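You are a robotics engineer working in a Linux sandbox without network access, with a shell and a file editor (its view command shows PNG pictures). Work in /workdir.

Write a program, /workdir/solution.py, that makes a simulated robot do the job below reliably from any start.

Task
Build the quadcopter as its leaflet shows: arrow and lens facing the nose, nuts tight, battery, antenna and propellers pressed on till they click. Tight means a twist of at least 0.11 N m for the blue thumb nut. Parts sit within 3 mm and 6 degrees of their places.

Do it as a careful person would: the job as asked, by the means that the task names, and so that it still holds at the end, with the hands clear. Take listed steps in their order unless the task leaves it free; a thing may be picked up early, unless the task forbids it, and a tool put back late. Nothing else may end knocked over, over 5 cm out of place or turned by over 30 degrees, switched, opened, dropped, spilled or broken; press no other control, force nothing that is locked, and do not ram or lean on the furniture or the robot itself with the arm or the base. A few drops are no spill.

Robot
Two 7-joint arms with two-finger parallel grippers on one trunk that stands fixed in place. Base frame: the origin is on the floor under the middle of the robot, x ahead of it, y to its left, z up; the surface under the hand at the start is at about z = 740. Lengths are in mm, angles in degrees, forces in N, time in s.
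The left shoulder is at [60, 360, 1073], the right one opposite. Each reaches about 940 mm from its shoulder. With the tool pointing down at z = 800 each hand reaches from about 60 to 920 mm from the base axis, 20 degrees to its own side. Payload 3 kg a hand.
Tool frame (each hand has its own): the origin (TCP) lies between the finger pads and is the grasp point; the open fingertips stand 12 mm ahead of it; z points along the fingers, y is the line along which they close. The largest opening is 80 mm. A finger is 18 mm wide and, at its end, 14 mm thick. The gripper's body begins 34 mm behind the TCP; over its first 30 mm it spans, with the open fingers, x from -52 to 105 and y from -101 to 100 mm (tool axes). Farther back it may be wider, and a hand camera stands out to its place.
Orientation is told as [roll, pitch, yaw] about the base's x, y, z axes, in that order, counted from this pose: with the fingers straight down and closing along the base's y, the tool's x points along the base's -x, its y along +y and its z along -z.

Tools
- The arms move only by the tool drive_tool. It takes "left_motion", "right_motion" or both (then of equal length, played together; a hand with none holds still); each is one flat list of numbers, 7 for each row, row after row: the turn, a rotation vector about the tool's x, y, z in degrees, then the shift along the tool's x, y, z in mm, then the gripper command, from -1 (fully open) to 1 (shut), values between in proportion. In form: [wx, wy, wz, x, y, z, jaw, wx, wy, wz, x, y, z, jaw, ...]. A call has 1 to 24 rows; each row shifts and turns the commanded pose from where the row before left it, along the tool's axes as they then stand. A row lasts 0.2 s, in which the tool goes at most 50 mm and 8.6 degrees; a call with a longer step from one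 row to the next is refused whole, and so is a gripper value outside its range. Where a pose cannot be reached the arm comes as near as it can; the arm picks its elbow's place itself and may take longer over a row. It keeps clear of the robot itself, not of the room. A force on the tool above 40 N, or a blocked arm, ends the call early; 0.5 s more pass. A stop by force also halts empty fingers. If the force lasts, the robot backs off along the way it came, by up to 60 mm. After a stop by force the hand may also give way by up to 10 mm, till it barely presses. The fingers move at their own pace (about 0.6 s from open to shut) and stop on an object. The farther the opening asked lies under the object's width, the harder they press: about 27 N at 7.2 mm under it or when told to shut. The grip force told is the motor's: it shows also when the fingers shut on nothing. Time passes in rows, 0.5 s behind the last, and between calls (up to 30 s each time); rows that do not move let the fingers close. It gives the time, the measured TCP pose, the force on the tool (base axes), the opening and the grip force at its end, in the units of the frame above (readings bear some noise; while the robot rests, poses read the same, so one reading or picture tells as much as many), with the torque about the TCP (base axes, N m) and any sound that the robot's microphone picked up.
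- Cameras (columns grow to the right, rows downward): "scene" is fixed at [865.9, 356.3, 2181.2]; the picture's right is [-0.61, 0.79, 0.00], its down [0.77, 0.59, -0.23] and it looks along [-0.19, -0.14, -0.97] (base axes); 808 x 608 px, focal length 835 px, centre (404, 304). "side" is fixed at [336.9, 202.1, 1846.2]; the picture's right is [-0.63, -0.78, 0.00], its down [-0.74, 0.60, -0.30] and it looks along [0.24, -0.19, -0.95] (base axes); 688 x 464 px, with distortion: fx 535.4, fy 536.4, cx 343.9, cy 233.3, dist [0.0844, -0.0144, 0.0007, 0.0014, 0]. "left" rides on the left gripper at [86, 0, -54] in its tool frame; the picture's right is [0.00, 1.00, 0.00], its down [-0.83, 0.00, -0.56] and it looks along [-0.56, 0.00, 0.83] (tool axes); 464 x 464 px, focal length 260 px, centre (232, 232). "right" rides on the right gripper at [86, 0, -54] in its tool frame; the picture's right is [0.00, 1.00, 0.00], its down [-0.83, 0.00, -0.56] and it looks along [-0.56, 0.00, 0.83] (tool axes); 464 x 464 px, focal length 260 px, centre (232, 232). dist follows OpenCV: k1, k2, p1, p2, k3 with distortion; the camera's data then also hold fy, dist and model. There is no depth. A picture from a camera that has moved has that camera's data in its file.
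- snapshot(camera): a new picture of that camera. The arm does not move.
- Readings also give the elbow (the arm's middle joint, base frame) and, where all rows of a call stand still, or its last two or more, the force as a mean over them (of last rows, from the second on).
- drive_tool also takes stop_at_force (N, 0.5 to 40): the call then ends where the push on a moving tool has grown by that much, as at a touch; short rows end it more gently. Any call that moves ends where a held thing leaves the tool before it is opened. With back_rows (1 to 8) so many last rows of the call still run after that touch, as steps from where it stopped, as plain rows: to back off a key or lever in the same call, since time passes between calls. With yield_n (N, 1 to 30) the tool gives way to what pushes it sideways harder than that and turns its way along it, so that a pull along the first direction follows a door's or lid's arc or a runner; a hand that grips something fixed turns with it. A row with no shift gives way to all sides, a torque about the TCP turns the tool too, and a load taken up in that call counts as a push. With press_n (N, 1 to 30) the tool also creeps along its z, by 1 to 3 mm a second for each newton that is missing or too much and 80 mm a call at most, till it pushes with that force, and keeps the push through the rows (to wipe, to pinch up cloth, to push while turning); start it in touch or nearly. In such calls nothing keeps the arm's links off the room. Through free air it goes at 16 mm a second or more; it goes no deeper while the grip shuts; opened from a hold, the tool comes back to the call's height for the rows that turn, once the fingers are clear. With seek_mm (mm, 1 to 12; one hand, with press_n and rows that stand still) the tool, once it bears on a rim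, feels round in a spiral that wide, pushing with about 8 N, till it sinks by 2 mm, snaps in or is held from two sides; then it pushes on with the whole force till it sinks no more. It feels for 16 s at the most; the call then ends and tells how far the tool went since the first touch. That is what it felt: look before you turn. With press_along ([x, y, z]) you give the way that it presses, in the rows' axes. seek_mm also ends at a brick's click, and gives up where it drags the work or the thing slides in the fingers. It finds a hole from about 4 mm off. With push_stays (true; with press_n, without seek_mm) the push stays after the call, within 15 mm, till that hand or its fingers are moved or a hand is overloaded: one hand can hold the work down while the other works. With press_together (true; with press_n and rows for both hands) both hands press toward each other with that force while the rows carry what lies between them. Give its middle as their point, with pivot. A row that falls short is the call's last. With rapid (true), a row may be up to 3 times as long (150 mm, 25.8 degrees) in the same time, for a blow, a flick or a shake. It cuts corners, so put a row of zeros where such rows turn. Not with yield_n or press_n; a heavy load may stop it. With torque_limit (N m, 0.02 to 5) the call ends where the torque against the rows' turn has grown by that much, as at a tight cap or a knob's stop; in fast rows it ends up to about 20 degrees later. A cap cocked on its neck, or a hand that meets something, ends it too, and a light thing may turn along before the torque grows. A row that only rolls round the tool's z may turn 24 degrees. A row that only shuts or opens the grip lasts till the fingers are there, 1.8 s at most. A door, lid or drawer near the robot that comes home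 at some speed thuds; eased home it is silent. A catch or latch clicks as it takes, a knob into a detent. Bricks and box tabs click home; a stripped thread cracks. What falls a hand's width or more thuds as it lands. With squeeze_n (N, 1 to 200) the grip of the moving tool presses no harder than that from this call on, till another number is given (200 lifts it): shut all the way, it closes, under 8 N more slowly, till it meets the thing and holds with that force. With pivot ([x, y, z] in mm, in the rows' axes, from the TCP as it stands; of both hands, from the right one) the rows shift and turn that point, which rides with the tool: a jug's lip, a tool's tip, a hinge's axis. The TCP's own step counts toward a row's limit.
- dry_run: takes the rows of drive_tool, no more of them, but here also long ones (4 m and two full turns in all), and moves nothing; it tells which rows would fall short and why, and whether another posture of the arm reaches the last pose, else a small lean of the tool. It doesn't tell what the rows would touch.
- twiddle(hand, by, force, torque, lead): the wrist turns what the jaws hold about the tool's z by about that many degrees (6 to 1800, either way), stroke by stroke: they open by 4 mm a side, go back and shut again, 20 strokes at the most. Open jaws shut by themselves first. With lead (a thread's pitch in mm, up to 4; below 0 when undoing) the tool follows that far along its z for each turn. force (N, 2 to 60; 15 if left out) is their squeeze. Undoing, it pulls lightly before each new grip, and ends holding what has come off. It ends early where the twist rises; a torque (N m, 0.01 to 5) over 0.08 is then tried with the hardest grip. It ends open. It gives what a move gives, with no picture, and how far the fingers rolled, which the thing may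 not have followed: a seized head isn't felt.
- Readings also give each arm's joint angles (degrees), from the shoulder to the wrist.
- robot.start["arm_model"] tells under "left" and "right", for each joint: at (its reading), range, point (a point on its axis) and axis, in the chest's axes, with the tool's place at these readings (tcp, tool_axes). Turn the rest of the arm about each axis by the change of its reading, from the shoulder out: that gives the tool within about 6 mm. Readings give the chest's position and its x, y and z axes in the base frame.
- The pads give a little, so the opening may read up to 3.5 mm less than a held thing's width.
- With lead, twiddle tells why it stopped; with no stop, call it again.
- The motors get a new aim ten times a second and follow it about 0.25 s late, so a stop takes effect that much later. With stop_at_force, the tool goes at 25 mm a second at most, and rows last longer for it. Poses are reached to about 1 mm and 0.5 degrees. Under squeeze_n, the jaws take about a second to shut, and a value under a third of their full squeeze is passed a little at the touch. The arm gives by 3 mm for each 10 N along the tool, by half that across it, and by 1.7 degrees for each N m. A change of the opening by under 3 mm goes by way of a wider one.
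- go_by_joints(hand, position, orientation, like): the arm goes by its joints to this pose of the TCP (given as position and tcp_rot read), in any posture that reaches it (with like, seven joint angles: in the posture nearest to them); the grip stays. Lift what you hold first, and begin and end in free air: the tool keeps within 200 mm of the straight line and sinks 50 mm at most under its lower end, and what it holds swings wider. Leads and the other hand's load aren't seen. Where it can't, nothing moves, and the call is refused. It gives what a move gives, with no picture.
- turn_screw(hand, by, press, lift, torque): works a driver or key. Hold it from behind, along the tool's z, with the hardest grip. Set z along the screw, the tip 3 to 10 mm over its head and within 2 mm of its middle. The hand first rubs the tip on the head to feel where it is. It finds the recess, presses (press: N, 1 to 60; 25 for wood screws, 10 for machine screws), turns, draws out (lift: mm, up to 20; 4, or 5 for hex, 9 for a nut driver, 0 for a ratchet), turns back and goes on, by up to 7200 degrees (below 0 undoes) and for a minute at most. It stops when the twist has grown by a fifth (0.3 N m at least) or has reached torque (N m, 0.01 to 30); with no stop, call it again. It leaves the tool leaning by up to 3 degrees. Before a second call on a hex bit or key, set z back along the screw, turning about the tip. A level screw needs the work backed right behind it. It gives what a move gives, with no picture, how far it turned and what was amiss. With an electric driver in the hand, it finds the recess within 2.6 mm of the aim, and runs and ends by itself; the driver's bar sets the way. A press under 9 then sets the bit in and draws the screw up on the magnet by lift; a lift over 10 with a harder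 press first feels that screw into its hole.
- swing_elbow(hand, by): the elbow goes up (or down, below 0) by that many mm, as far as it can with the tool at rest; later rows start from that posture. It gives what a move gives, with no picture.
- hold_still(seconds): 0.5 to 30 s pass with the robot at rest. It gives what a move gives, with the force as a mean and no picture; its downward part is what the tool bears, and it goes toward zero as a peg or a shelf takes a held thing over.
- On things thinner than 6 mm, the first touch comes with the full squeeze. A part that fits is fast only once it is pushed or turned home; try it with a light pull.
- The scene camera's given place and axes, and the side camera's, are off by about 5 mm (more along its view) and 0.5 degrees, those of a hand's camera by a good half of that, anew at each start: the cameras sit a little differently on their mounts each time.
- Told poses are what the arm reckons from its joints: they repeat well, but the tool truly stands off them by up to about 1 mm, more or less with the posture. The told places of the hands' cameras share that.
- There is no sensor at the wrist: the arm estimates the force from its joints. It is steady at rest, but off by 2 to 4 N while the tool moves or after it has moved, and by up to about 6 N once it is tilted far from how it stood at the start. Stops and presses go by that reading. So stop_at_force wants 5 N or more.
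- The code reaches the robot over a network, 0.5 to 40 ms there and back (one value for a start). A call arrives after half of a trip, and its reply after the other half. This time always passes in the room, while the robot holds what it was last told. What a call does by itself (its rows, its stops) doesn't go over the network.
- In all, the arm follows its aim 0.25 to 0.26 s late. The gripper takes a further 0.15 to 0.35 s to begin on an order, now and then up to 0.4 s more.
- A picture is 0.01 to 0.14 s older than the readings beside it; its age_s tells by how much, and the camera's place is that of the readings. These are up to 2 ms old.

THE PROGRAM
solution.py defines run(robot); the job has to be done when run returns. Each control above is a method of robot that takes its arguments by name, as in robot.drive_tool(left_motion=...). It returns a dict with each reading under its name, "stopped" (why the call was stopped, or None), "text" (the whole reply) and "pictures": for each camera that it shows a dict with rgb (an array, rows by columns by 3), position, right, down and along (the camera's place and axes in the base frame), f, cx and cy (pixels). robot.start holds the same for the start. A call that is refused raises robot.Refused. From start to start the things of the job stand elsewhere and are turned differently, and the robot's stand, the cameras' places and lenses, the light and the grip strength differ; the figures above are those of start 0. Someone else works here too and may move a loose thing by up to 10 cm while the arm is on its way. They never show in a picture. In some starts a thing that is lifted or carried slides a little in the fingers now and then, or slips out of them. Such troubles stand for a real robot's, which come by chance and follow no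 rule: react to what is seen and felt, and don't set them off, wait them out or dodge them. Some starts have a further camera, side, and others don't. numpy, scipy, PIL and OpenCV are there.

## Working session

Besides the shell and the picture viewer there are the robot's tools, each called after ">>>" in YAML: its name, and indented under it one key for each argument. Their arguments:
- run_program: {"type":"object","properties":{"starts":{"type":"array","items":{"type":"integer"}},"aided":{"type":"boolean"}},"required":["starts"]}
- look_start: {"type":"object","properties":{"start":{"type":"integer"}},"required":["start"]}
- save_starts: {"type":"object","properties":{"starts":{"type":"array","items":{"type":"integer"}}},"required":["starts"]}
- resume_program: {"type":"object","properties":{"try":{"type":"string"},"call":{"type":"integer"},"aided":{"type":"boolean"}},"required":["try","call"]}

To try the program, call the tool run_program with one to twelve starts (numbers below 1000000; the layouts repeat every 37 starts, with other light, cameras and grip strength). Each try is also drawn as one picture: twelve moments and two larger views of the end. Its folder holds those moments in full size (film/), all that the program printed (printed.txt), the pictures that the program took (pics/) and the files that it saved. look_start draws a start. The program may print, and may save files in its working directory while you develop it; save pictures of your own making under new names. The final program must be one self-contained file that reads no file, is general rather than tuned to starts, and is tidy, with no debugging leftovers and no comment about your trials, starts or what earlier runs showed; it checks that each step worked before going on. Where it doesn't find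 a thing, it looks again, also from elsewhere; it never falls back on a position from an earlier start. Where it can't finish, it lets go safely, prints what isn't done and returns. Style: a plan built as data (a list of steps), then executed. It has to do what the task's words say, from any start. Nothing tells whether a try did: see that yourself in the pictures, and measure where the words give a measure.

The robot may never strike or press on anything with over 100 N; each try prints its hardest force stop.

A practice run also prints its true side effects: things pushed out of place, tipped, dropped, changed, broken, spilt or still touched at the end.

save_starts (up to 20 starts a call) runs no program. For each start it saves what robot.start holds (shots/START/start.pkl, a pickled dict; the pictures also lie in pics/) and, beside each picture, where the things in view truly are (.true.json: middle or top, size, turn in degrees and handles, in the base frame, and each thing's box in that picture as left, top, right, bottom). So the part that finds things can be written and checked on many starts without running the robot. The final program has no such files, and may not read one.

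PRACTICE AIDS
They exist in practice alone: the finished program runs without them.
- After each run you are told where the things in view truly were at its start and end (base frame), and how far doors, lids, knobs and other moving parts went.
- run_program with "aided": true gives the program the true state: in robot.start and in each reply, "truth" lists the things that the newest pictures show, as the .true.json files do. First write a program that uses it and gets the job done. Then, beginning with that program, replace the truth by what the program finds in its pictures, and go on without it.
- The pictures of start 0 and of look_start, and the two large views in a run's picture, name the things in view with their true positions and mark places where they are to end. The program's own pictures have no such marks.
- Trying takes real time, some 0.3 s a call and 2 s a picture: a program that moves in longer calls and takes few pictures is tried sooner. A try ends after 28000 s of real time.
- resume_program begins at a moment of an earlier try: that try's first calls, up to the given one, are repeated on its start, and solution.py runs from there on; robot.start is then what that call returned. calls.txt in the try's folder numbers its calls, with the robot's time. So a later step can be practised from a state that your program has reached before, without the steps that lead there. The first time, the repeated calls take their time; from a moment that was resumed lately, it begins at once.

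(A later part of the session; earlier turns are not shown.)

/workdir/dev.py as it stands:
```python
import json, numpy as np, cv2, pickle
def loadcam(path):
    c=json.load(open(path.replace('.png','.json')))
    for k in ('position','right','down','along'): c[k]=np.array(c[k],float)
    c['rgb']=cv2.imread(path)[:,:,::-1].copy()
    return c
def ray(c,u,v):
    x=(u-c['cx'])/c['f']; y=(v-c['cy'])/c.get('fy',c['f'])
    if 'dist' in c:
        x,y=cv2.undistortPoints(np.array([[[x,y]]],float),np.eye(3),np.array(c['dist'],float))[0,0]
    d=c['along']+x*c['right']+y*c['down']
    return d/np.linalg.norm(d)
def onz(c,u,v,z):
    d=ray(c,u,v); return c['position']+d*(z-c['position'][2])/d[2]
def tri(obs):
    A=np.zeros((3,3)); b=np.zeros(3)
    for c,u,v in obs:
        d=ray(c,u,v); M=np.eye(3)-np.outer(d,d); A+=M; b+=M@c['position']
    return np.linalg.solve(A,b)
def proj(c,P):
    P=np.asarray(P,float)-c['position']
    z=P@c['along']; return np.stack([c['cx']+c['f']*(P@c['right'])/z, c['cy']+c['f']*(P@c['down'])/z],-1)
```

View /workdir/tmp/m.png

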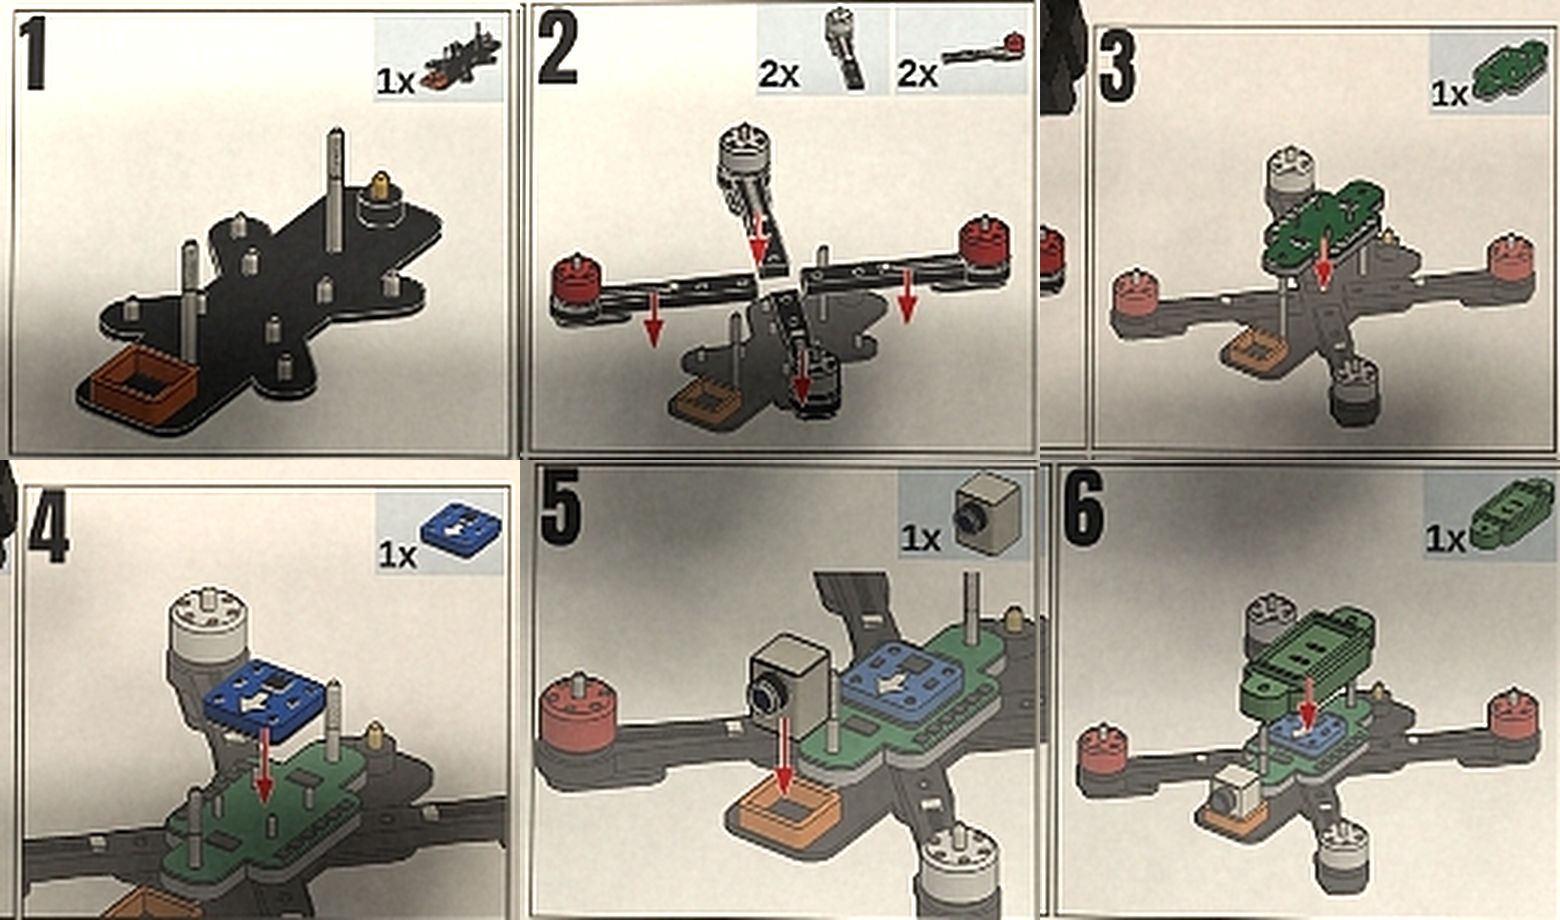

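View /workdir/tmp/m2.png

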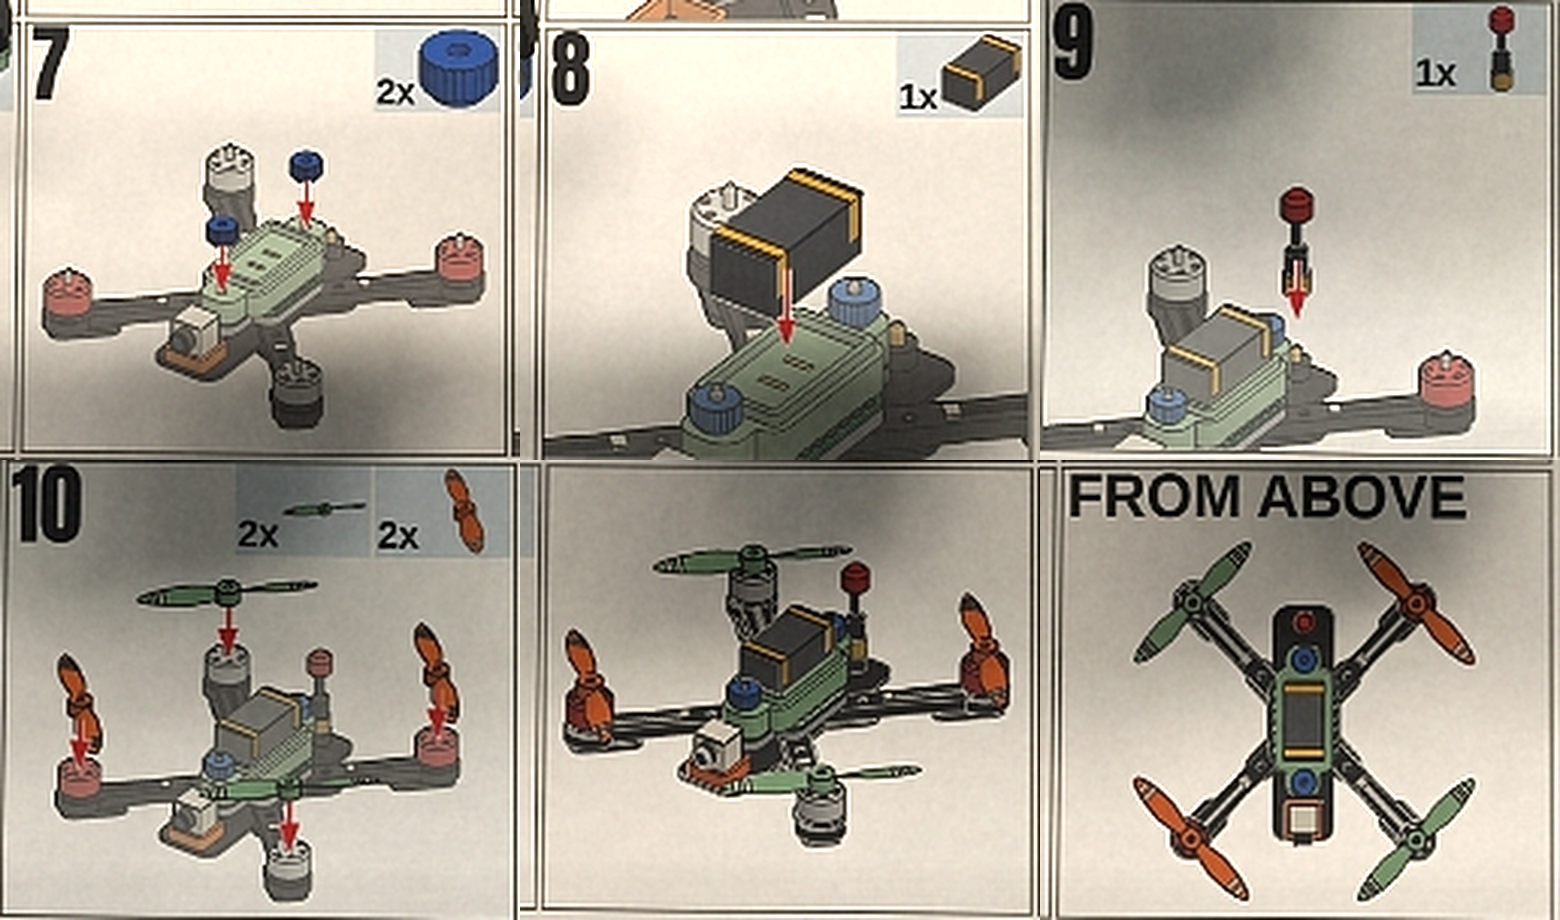

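```bash
cd /workdir
python3 -c "
from dev import *
out=[]
for i in [0,1,2,3,4,7,8,11,12,19,23,24]:
    s=loadcam(f'shots/{i}/pics/000_scene.png')
    X,Y=np.meshgrid(np.arange(1100,150,-2.6),np.arange(650,-550,-2.6),indexing='ij')
    uv=proj(s,np.stack([X,Y,X*0+742],-1)).astype('float32')
    im=cv2.remap(s['rgb'],uv[...,0],uv[...,1],cv2.INTER_LINEAR)[:,:,::-1].copy()
    f=lambda x,y:(int((650-y)/2.6),int((1100-x)/2.6))
    for y in (360,-360): cv2.circle(im,f(60,y),int(795/2.6),(0,255,255),1)
    cv2.drawMarker(im,f(500,0),(0,0,255),0,8)
    cv2.putText(im,str(i),(5,20),0,0.7,(0,255,255),2)
    out.append(im)
cv2.imwrite('tmp/m.png',np.vstack([np.hstack(out[i*4:i*4+4]) for i in range(3)]))
import collections
D=collections.defaultdict(list)
for i in range(26):
    for t in json.load(open(f'shots/{i}/pics/000_scene.true.json'))['things']:
        x,y,z=t['centre']; D[t['name']].append([x,y,t['foot_top_z'][0],min(np.hypot(x-60,y-360),np.hypot(x-60,y+360)),t['tilt']])
for k,v in D.items(): v=np.array(v); print(k,v.min(0).round(),v.max(0).round(),(v[:,3]>785).sum(),len(v))
for i in range(26):
    d=pickle.load(open(f'shots/{i}/start.pkl','rb')); print(i,d['left_position'],d['right_position'],d['chest position'],list(d['pictures']),d['pictures']['left']['f'],d['pictures']['right']['f'],d['pictures']['left']['rgb'].shape) if i%4==0 else 0
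"
```

```text
carbon frame [ 452. -148.  740.  462.    0.] [734. 160. 740. 755.   0.] 0 26
red motor arm [383. -30. 740. 340.   0.] [882. 478. 740. 825.   0.] 3 52
silver motor arm [364. -79. 740. 391.   0.] [934. 505. 740. 878.   0.] 5 52
green power board [449. -56. 740. 500.   0.] [858. 535. 740. 853.   0.] 2 26
blue flight controller [492. 116. 740. 448.   0.] [919. 561. 740. 859.   0.] 6 26
white camera [ 473. -515.  740.  432.    0.] [917. 111. 740. 876.   0.] 3 26
green canopy [510.  74. 740. 480.   0.] [931. 537. 740. 871.   0.] 4 26
orange propeller [ 341. -487.  735.  308.    0.] [910.  76. 740. 851.   6.] 5 52
green propeller [ 365. -537.  740.  341.    0.] [930.  73. 740. 878.   0.] 4 52
blue thumb nut [ 426. -492.  740.  376.    0.] [902. 105. 740. 842.   0.] 6 52
yellow banded battery [ 417. -467.  740.  359.    0.] [932.  59. 740. 873.   0.] 4 26
0 [551.5, 353.8, 991.8] [538.4, -219.2, 986.0] [-0.1, -0.1, 1073.0] ['scene', 'right', 'left', 'side'] 259.9 259.9 (464, 464, 3)
4 [653.8, 203.7, 1079.5] [494.7, -235.0, 1035.2] [0.1, -0.0, 1073.0] ['scene', 'right', 'left', 'side'] 259.9 259.9 (464, 464, 3)
8 [640.1, 270.8, 1050.3] [572.0, -241.9, 1057.6] [-0.2, 0.1, 1073.1] ['scene', 'right', 'left', 'side'] 259.9 259.9 (464, 464, 3)
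12 [542.0, 264.5, 1034.1] [616.7, -257.2, 1075.4] [-0.2, 0.0, 1072.8] ['scene', 'right', 'left', 'side'] 259.9 259.9 (464, 464, 3)
16 [506.8, 188.0, 1068.4] [555.1, -290.6, 979.3] [0.0, 0.0, 1072.9] ['scene', 'right', 'left', 'side'] 259.9 259.9 (464, 464, 3)
20 [516.4, 261.9, 1026.0] [490.5, -173.1, 995.8] [0.2, 0.0, 1073.0] ['scene', 'right', 'left', 'side'] 259.9 259.9 (464, 464, 3)
24 [579.6, 312.9, 1079.0] [622.4, -212.3, 1061.0] [-0.2, -0.1, 1072.9] ['scene', 'right', 'left', 'side'] 259.9 259.9 (464, 464, 3)
```

View /workdir/tmp/m.png

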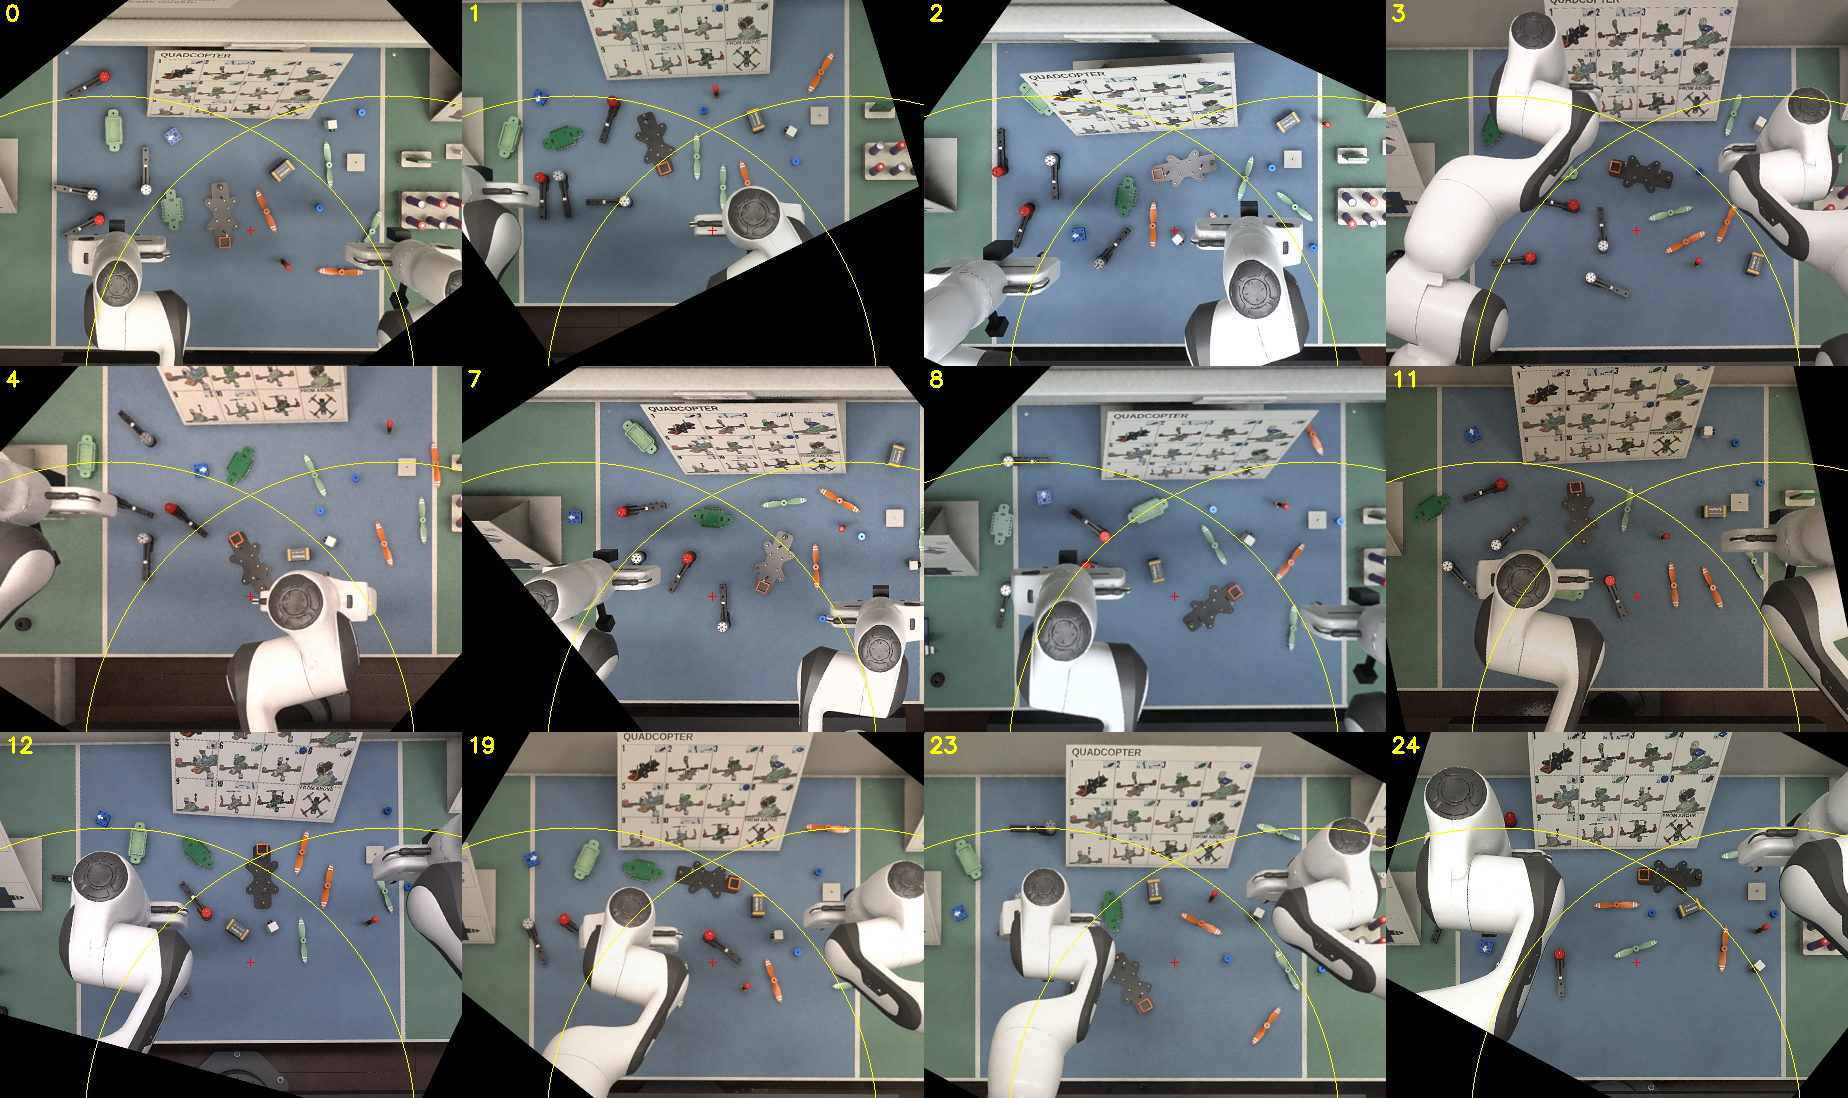

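```bash
cd /workdir; python3 -c "
from dev import *
for i in (5,10,13,14,21,25):
    print(i,[(t['name'].split()[-1],t['centre'][:2],t['yaw']) for t in json.load(open(f'shots/{i}/pics/000_scene.true.json'))['things']])
out=[]
for i in [5,10,13,14,21,25]:
    s=loadcam(f'shots/{i}/pics/000_scene.png')
    X,Y=np.meshgrid(np.arange(1100,150,-2.4),np.arange(650,-550,-2.4),indexing='ij')
    uv=proj(s,np.stack([X,Y,X*0+742],-1)).astype('float32')
    im=cv2.remap(s['rgb'],uv[...,0],uv[...,1],cv2.INTER_LINEAR)[:,:,::-1].copy()
    f=lambda x,y:(int((650-y)/2.4),int((1100-x)/2.4))
    for y in (360,-360): cv2.circle(im,f(60,y),int(795/2.4),(0,255,255),1)
    cv2.drawMarker(im,f(500,0),(0,0,255),0,8)
    cv2.putText(im,str(i),(5,20),0,0.7,(0,255,255),2)
    out.append(im)
cv2.imwrite('tmp/m.png',np.vstack([np.hstack(out[i*3:i*3+3]) for i in range(2)]))
"
```

```text
5 [('frame', [489.0, -16.0], -60.0), ('arm', [812.0, 444.0], -153.0), ('arm', [627.0, 191.0], 148.0), ('arm', [754.0, 207.0], 107.0), ('arm', [923.0, 310.0], -131.0), ('board', [719.0, -11.0], -79.0), ('controller', [519.0, 316.0], 178.0), ('camera', [630.0, -4.0], 93.0), ('canopy', [749.0, 321.0], -99.0), ('propeller', [781.0, -164.0], 180.0), ('propeller', [667.0, -165.0], -94.0), ('propeller', [605.0, -273.0], -98.0), ('propeller', [557.0, -354.0], -108.0), ('nut', [857.0, -349.0], 132.0), ('nut', [747.0, -372.0], 45.0), ('battery', [497.0, -192.0], 16.0)]
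10 [('frame', [562.0, -4.0], 84.0), ('arm', [540.0, 151.0], 142.0), ('arm', [593.0, 412.0], -13.0), ('arm', [780.0, 478.0], -39.0), ('arm', [578.0, 296.0], 120.0), ('board', [648.0, 141.0], -176.0), ('controller', [778.0, 369.0], 100.0), ('camera', [887.0, -285.0], -101.0), ('canopy', [757.0, 274.0], -131.0), ('propeller', [627.0, -332.0], -80.0), ('propeller', [582.0, -251.0], -90.0), ('propeller', [427.0, -154.0], -96.0), ('propeller', [731.0, -51.0], 64.0), ('nut', [728.0, -130.0], -172.0), ('nut', [640.0, -162.0], 179.0), ('battery', [782.0, -183.0], -106.0)]
13 [('frame', [583.0, -36.0], 91.0), ('arm', [679.0, 81.0], -7.0), ('arm', [804.0, 468.0], -75.0), ('arm', [562.0, 378.0], -141.0), ('arm', [508.0, 194.0], -176.0), ('board', [449.0, 46.0], 180.0), ('controller', [833.0, 352.0], -93.0), ('camera', [618.0, -345.0], -4.0), ('canopy', [719.0, 229.0], 146.0), ('propeller', [684.0, -131.0], -108.0), ('propeller', [470.0, -183.0], 18.0), ('propeller', [704.0, -250.0], 75.0), ('propeller', [467.0, -365.0], 107.0), ('nut', [837.0, -320.0], 93.0), ('nut', [801.0, -371.0], 165.0), ('battery', [554.0, -260.0], 152.0)]
14 [('frame', [589.0, 37.0], 175.0), ('arm', [553.0, 193.0], -18.0), ('arm', [707.0, 246.0], -61.0), ('arm', [796.0, 130.0], 164.0), ('arm', [683.0, 467.0], -60.0), ('board', [749.0, 45.0], -80.0), ('controller', [919.0, 335.0], -41.0), ('camera', [539.0, -108.0], -79.0), ('canopy', [803.0, 320.0], 168.0), ('propeller', [674.0, -93.0], 78.0), ('propeller', [930.0, -242.0], 50.0), ('propeller', [609.0, -397.0], 91.0), ('propeller', [642.0, -297.0], -23.0), ('nut', [826.0, -253.0], -150.0), ('nut', [585.0, -181.0], 138.0), ('battery', [815.0, -70.0], -116.0)]
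21 [('frame', [616.0, -69.0], -90.0), ('arm', [627.0, 66.0], 105.0), ('arm', [565.0, 171.0], 5.0), ('arm', [725.0, 395.0], -12.0), ('arm', [756.0, -79.0], 91.0), ('board', [707.0, 109.0], -2.0), ('controller', [524.0, 278.0], 99.0), ('camera', [808.0, -362.0], -173.0), ('canopy', [770.0, 262.0], -165.0), ('propeller', [648.0, -215.0], 180.0), ('propeller', [452.0, -48.0], -46.0), ('propeller', [910.0, -319.0], -90.0), ('propeller', [429.0, -407.0], 124.0), ('nut', [664.0, -322.0], 160.0), ('nut', [753.0, -303.0], 44.0), ('battery', [582.0, -259.0], 47.0)]
25 [('frame', [471.0, -38.0], 6.0), ('arm', [650.0, 263.0], 57.0), ('arm', [797.0, 381.0], 8.0), ('arm', [383.0, 253.0], 29.0), ('arm', [481.0, 149.0], -85.0), ('board', [598.0, -56.0], 10.0), ('controller', [569.0, 140.0], 174.0), ('camera', [473.0, -508.0], -169.0), ('canopy', [830.0, 266.0], 74.0), ('propeller', [604.0, -157.0], -77.0), ('propeller', [448.0, -218.0], 20.0), ('propeller', [476.0, -371.0], 57.0), ('propeller', [641.0, -312.0], -154.0), ('nut', [731.0, -186.0], -149.0), ('nut', [717.0, -492.0], -126.0), ('battery', [932.0, -317.0], 51.0)]
```

View /workdir/tmp/m.png

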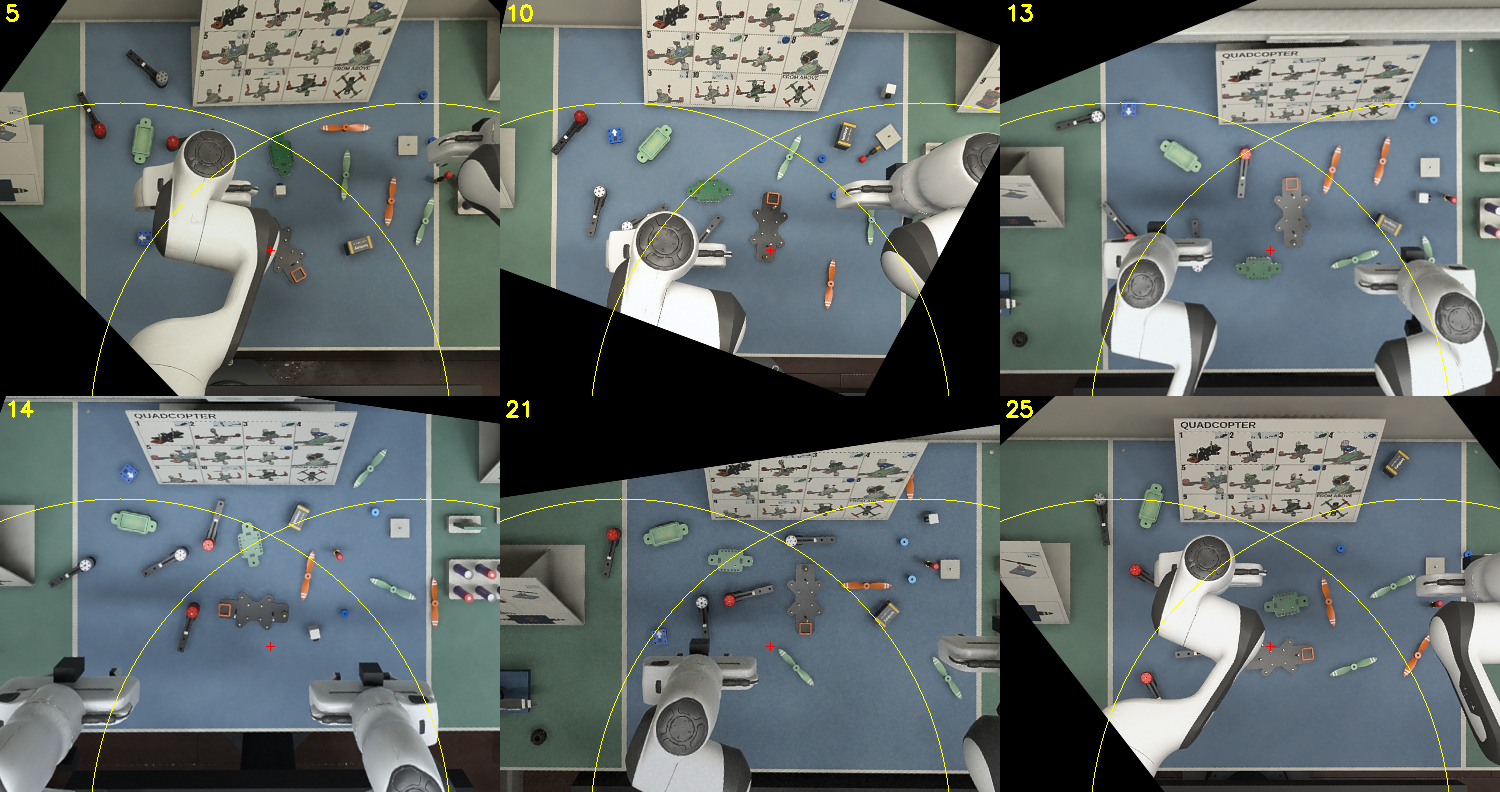

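```bash
cd /workdir; cat > solution.py <<'EOF'
import numpy as np, cv2, pickle, json, time
from scipy.spatial.transform import Rotation as Rot
R0=np.diag([-1.,1,-1])
def Rof(yaw,pitch): return Rot.from_euler('xyz',[0,pitch,yaw],degrees=True).as_matrix()@R0
def run(robot):
    st={'r':robot.start}; ang={'left':[0,0],'right':[0,0]}; jaw={'left':-1,'right':-1}
    def pose(h):
        r=st['r']; return np.array(r[h+'_position'],float), Rot.from_euler('xyz',r[h+'_tcp_rot'],degrees=True).as_matrix()@R0
    def move(h,p2,yaw,pitch=0):
        p,R=pose(h); p2=np.array(p2,float); a=np.array(ang[h],float); b=np.array([yaw,pitch],float)
        n=int(max(1,np.ceil(np.linalg.norm(p2-p)/40),np.ceil(np.linalg.norm(b-a)/7.5)))
        rows=[]; pp,RR=p,R
        for i in range(1,n+1):
            pi=p+(p2-p)*i/n; Ri=Rof(*(a+(b-a)*i/n))
            rows.append([*np.degrees(Rot.from_matrix(RR.T@Ri).as_rotvec()),*(RR.T@(pi-pp)),jaw[h]]); pp,RR=pi,Ri
        rows+= [[0]*6+[jaw[h]]]*2
        for i in range(0,len(rows),24):
            st['r']=r=robot.drive_tool(**{h+'_motion':[float(x) for x in np.ravel(rows[i:i+24])]})
        ang[h]=[yaw,pitch]
        e=np.linalg.norm(pose(h)[0]-p2)
        if e>1.5 or r['stopped']: print('ERR',h,p2.round(),yaw,e,r['stopped'])
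    db=[]
    def snap(h,name,t=None):
        c=robot.snapshot(camera=h)['pictures'][h]; p,R=pose(h)
        db.append(dict(name=name,h=h,cam=c,p=p,R=R,t=t,w=st['r'][h+'_gripper_width'],q=st['r'][h+'_joint angles']))
    T=robot.start['truth']
    f=[t for t in T if 'frame' in t['name']][0]
    sid={471:25,550:0,583:13}[int(f['centre'][0])]
    if sid==0: T.append(dict(name='antenna',centre=[425,-80,765],yaw=0,foot_top_z=[740,795]))
    want={25:[('left',471,-38),('left',481,149),('left',598,-56),('left',569,140),('right',604,-157)],
          13:[('left',719,229),('left',679,81),('right',618,-345),('right',554,-260),('right',470,-183)],
          0:[('right',425,-80),('right',571,-169)]}[sid]
    move('right',[450,-450,1000],0); move('left',[450,450,1000],0)
    last=None
    for h,x,y in want:
        if last and last!=h: move(last,[450,450 if last=='left' else -450,1000],0)
        last=h
        t=min(T,key=lambda t:np.hypot(t['centre'][0]-x,t['centre'][1]-y))
        c=np.array(t['centre'],float); top=t['foot_top_z'][1]
        y0=(t['yaw']%90)
        ys=[y0-180,y0-90,y0,y0+90] if h=='right' else [y0-90-90,y0-90,y0,y0+90]
        if h=='left': ys=[y0-180,y0-90,y0,y0-270 if y0>45 else y0+90]
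        else: ys=[y0-90,y0,y0+90,y0+180 if y0<45 else y0-180]
        ys=sorted(ys)
        p,_=pose(h); move(h,[p[0],p[1],max(p[2],880)],ang[h][0]); move(h,[c[0],c[1],880],ys[0])
        for yw in ys:
            R=Rof(yw,0); fw=-R[:,0]
            move(h,[c[0],c[1],850],yw)
            z=max(top+17,758)
            move(h,np.r_[(c+fw*45)[:2],850],yw)
            move(h,np.r_[(c+fw*45)[:2],max(z,803 if sid!=0 and 'frame' in t['name'] else z)],yw); snap(h,t['name'],t)
            move(h,np.r_[(c+fw*45)[:2],810],yw); move(h,np.r_[(c-fw*3)[:2],812],yw)
            move(h,np.r_[(c-fw*3)[:2],z],yw); snap(h,t['name'],t)
            move(h,[c[0],c[1],850],yw)
        yw=ys[2]; move(h,[c[0],c[1],880],yw)
        R=Rof(yw,34); cam=np.r_[c[:2],top+125]
        move(h,cam-R@[86,0,-54]+[0,0,60],yw,34); move(h,cam-R@[86,0,-54],yw,34); snap(h,t['name'],t)
        move(h,[c[0],c[1],900],yw,0)
    if sid==0:
        for h,y in (('right',-100),('left',200)):
            move(h,[330,y,900],0); move(h,[330,y,850],0)
            for j in (-1,-0.5,0,0.5,1):
                jaw[h]=j; move(h,[330,y,850],0); move(h,[330,y,850],0); snap(h,'fingers')
            jaw[h]=-1; move(h,[450,np.sign(y)*450,1000],0)
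    pickle.dump(db,open('db.pkl','wb'))
EOF
```

```text
(no output)
```

>>> run_program:
  starts: [25,13,0]
  aided: true

```text
start 25: the program ran to its end; ended at 302 s after 222 calls; force stops 0; side effects: none; picture: runs/004_start25/film.png
truly, at the start (base frame, mm): carbon frame middle [471.0, -38.0, 766.0], turned 6.0 degrees; red motor arm middle [650.0, 263.0, 760.0], turned 57.0 degrees; silver motor arm middle [797.0, 381.0, 760.0], turned 8.0 degrees; red motor arm middle [383.0, 253.0, 760.0], turned 29.0 degrees; silver motor arm middle [481.0, 149.0, 760.0], turned -85.0 degrees; green power board middle [598.0, -56.0, 748.0], turned 10.0 degrees; blue flight controller middle [569.0, 140.0, 744.0], turned 174.0 degrees; white camera middle [473.0, -508.0, 754.0], turned -169.0 degrees; green canopy middle [830.0, 266.0, 750.0], turned 74.0 degrees; orange propeller middle [604.0, -157.0, 745.0], turned -77.0 degrees; green propeller middle [448.0, -218.0, 745.0], turned 20.0 degrees; orange propeller middle [476.0, -371.0, 745.0], turned 57.0 degrees; green propeller middle [641.0, -312.0, 745.0], turned -154.0 degrees; blue thumb nut middle [731.0, -186.0, 746.0], turned -149.0 degrees; blue thumb nut middle [717.0, -492.0, 746.0], turned -126.0 degrees; yellow banded battery middle [932.0, -317.0, 753.0], turned 51.0 degrees
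truly, at the end (base frame, mm): carbon frame middle [471.0, -38.0, 766.0], turned 6.0 degrees; red motor arm middle [650.0, 263.0, 760.0], turned 57.0 degrees; silver motor arm middle [797.0, 381.0, 760.0], turned 8.0 degrees; red motor arm middle [383.0, 253.0, 760.0], turned 29.0 degrees; silver motor arm middle [481.0, 149.0, 760.0], turned -85.0 degrees; green power board middle [598.0, -56.0, 748.0], turned 10.0 degrees; blue flight controller middle [569.0, 140.0, 744.0], turned 174.0 degrees; white camera middle [473.0, -508.0, 754.0], turned -169.0 degrees; green canopy middle [830.0, 266.0, 750.0], turned 74.0 degrees; orange propeller middle [604.0, -157.0, 745.0], turned -77.0 degrees; green propeller middle [448.0, -218.0, 745.0], turned 20.0 degrees; orange propeller middle [476.0, -371.0, 745.0], turned 57.0 degrees; green propeller middle [641.0, -312.0, 745.0], turned -154.0 degrees; blue thumb nut middle [731.0, -186.0, 746.0], turned -149.0 degrees; blue thumb nut middle [717.0, -492.0, 746.0], turned -126.0 degrees; yellow banded battery middle [932.0, -317.0, 753.0], turned 51.0 degrees
ERR left [598. -56. 880.] -170.0 1.6763054614240325 None
ERR left [569. 140. 880.] -186.0 2.501999200639357 None
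ERR right [ 604. -157.  880.] 103.0 1.5066519173319375 None

start 13: the program ran to its end; ended at 291 s after 220 calls; force stops 2, the hardest at 48 N; side effects: none; picture: runs/004_start13/film.png
truly, at the start (base frame, mm): carbon frame middle [583.0, -36.0, 766.0], turned 91.0 degrees; red motor arm middle [679.0, 81.0, 760.0], turned -7.0 degrees; silver motor arm middle [804.0, 468.0, 760.0], turned -75.0 degrees; red motor arm middle [562.0, 378.0, 760.0], turned -141.0 degrees; silver motor arm middle [508.0, 194.0, 760.0], turned -176.0 degrees; green power board middle [449.0, 46.0, 748.0], turned 180.0 degrees; blue flight controller middle [833.0, 352.0, 744.0], turned -93.0 degrees; white camera middle [618.0, -345.0, 754.0], turned -4.0 degrees; green canopy middle [719.0, 229.0, 750.0], turned 146.0 degrees; orange propeller middle [684.0, -131.0, 745.0], turned -108.0 degrees; green propeller middle [470.0, -183.0, 745.0], turned 18.0 degrees; orange propeller middle [704.0, -250.0, 745.0], turned 75.0 degrees; green propeller middle [467.0, -365.0, 745.0], turned 107.0 degrees; blue thumb nut middle [837.0, -320.0, 746.0], turned 93.0 degrees; blue thumb nut middle [801.0, -371.0, 746.0], turned 165.0 degrees; yellow banded battery middle [554.0, -260.0, 753.0], turned 152.0 degrees
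truly, at the end (base frame, mm): carbon frame middle [583.0, -36.0, 766.0], turned 91.0 degrees; red motor arm middle [679.0, 81.0, 760.0], turned -7.0 degrees; silver motor arm middle [804.0, 468.0, 760.0], turned -75.0 degrees; red motor arm middle [562.0, 378.0, 760.0], turned -141.0 degrees; silver motor arm middle [508.0, 194.0, 760.0], turned -176.0 degrees; green power board middle [449.0, 46.0, 748.0], turned 180.0 degrees; blue flight controller middle [833.0, 352.0, 744.0], turned -93.0 degrees; white camera middle [618.0, -345.0, 754.0], turned -4.0 degrees; green canopy middle [719.0, 229.0, 750.0], turned 146.0 degrees; orange propeller middle [684.0, -131.0, 745.0], turned -108.0 degrees; green propeller middle [470.0, -183.0, 745.0], turned 18.0 degrees; orange propeller middle [704.0, -250.0, 745.0], turned 75.0 degrees; green propeller middle [467.0, -365.0, 745.0], turned 107.0 degrees; blue thumb nut middle [837.0, -320.0, 746.0], turned 93.0 degrees; blue thumb nut middle [801.0, -371.0, 746.0], turned 165.0 degrees; yellow banded battery middle [554.0, -260.0, 753.0], turned 152.0 degrees
ERR left [753. 206. 852.] -34.0 7.717562384277973 None
ERR left [753. 206. 792.] -34.0 63.30019925622393 None
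ERR left [720.  76. 873.] -7.0 11.15305659929955 None
ERR left [720.  76. 813.] -7.0 61.70749661117592 None
ERR left [ 450.  450. 1000.] 0 1.6031219541881285 None
ERR right [ 615. -345.  785.] -4.0 24.46799585198166 stopped in row 3 (right hand): the force on the tool passed its limit at 44 N (the readings are from after the stop); the commanded pose is now the measured one
ERR right [ 621. -345.  785.] 176.0 23.25494311195352 stopped in row 3 (right hand): the force on the tool passed its limit at 48 N (the readings are from after the stop); the commanded pose is now the measured one

start 0: the program ran to its end; ended at 156 s after 124 calls; force stops 0; side effects: none; picture: runs/004_start0/film.png
truly, at the start (base frame, mm): carbon frame middle [550.0, 80.0, 766.0], turned -85.0 degrees; red motor arm middle [882.0, 426.0, 760.0], turned -61.0 degrees; silver motor arm middle [611.0, 459.0, 760.0], turned -99.0 degrees; red motor arm middle [519.0, 437.0, 760.0], turned -63.0 degrees; silver motor arm middle [664.0, 279.0, 760.0], turned -180.0 degrees; green power board middle [562.0, 209.0, 748.0], turned 96.0 degrees; blue flight controller middle [753.0, 209.0, 744.0], turned -144.0 degrees; white camera middle [782.0, -195.0, 754.0], turned -84.0 degrees; green canopy middle [767.0, 361.0, 750.0], turned 92.0 degrees; orange propeller middle [561.0, -33.0, 745.0], turned 114.0 degrees; green propeller middle [681.0, -193.0, 745.0], turned 96.0 degrees; orange propeller middle [405.0, -227.0, 745.0], turned -2.0 degrees; green propeller middle [511.0, -305.0, 745.0], turned -115.0 degrees; blue thumb nut middle [817.0, -276.0, 746.0], turned 93.0 degrees; blue thumb nut middle [571.0, -169.0, 746.0], turned -147.0 degrees; yellow banded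 battery middle [668.0, -71.0, 753.0], turned 40.0 degrees
truly, at the end (base frame, mm): carbon frame middle [550.0, 80.0, 766.0], turned -85.0 degrees; red motor arm middle [882.0, 426.0, 760.0], turned -61.0 degrees; silver motor arm middle [611.0, 459.0, 760.0], turned -99.0 degrees; red motor arm middle [519.0, 437.0, 760.0], turned -63.0 degrees; silver motor arm middle [664.0, 279.0, 760.0], turned -180.0 degrees; green power board middle [562.0, 209.0, 748.0], turned 96.0 degrees; blue flight controller middle [753.0, 209.0, 744.0], turned -144.0 degrees; white camera middle [782.0, -195.0, 754.0], turned -84.0 degrees; green canopy middle [767.0, 361.0, 750.0], turned 92.0 degrees; orange propeller middle [561.0, -33.0, 745.0], turned 114.0 degrees; green propeller middle [681.0, -193.0, 745.0], turned 96.0 degrees; orange propeller middle [405.0, -227.0, 745.0], turned -2.0 degrees; green propeller middle [511.0, -305.0, 745.0], turned -115.0 degrees; blue thumb nut middle [817.0, -276.0, 746.0], turned 93.0 degrees; blue thumb nut middle [571.0, -169.0, 746.0], turned -147.0 degrees; yellow banded battery middle [668.0, -71.0, 753.0], turned 40.0 degrees
ERR left [330. 200. 850.] 0 1.6278820596099777 None
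```

```bash
cd /workdir; ls runs runs/*25
```

```text
runs:
003_start0
004_start0
004_start13
004_start25

runs/004_start25:
calls.txt
db.pkl
film
film.png
pics
printed.txt
solution.py
```

```bash
cd /workdir; cat >> dev.py <<'EOF'
def loaddb(*runs):
    db=[]
    for r in runs:
        for d in pickle.load(open(f'runs/{r}/db.pkl','rb')): d['run']=r; db.append(d)
    return db
def sheet(ims,n,path='tmp/m.png'):
    ims=list(ims)
    while len(ims)%n: ims.append(ims[0]*0)
    cv2.imwrite(path,np.vstack([np.hstack(ims[i:i+n]) for i in range(0,len(ims),n)])[:,:,::-1])
EOF
python3 -c "
from dev import *
db=loaddb('004_start25','004_start13','004_start0')
for i,d in enumerate(db):
    if i%9==0: print(i,d['name'],d['h'])
sheet([db[i]['cam']['rgb'] for i in (0,1,2,3,8,9,10,11,12,17,63,64)],4)
"
```

```text
0 carbon frame left
9 silver motor arm left
18 green power board left
27 blue flight controller left
36 orange propeller right
45 green canopy left
54 red motor arm left
63 white camera right
72 yellow banded battery right
81 green propeller right
90 antenna right
99 blue thumb nut right
108 fingers right
117 fingers left
```

View /workdir/tmp/m.png

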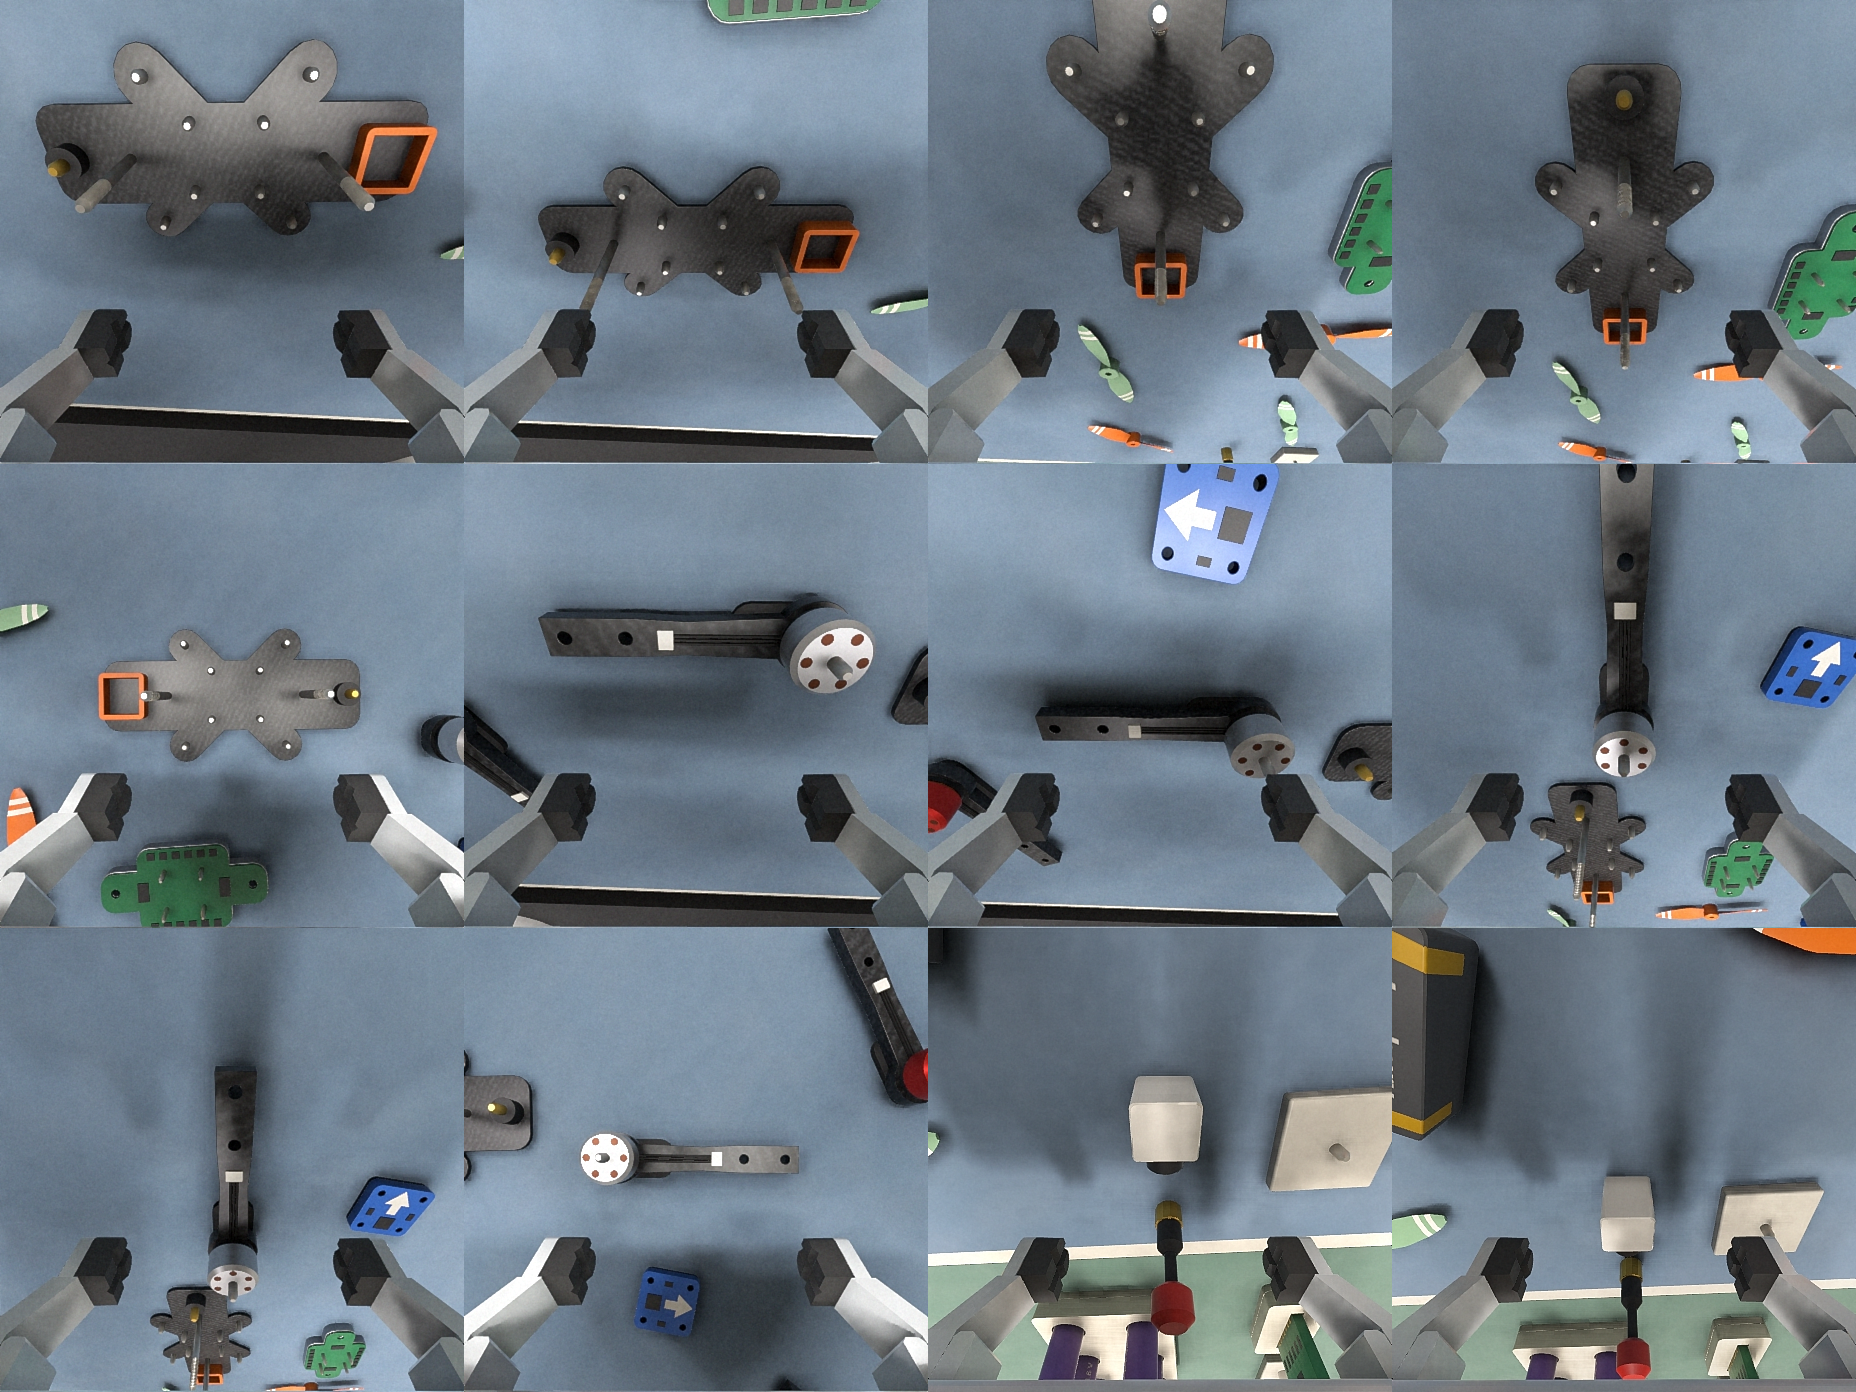

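```bash
cd /workdir; python3 -c "
from dev import *
db=loaddb('004_start25','004_start13','004_start0')
def cr(i,s=300,o=310):
    d=db[i]; u,v=proj(d['cam'],d['t']['centre']); u=int(np.clip(u-s/2,0,464-s)); v=int(np.clip(v-s/2,0,464-s))
    return cv2.resize(d['cam']['rgb'][v:v+s,u:u+s],(o,o),interpolation=cv2.INTER_CUBIC)
sheet([cr(i,380) for i in (18,19,20,26)]+[cr(i,200) for i in (27,28)]+[cr(i,380) for i in (45,46,47,48)]+[cr(i,160) for i in (65,69)]+[cr(i,330) for i in (36,37,38,39)]+[cr(i,130) for i in (99,100)]+[cr(i,260) for i in (72,73,74,75)]+[cr(i,200) for i in (90,91)],6)
"
```

```text
(no output)
```

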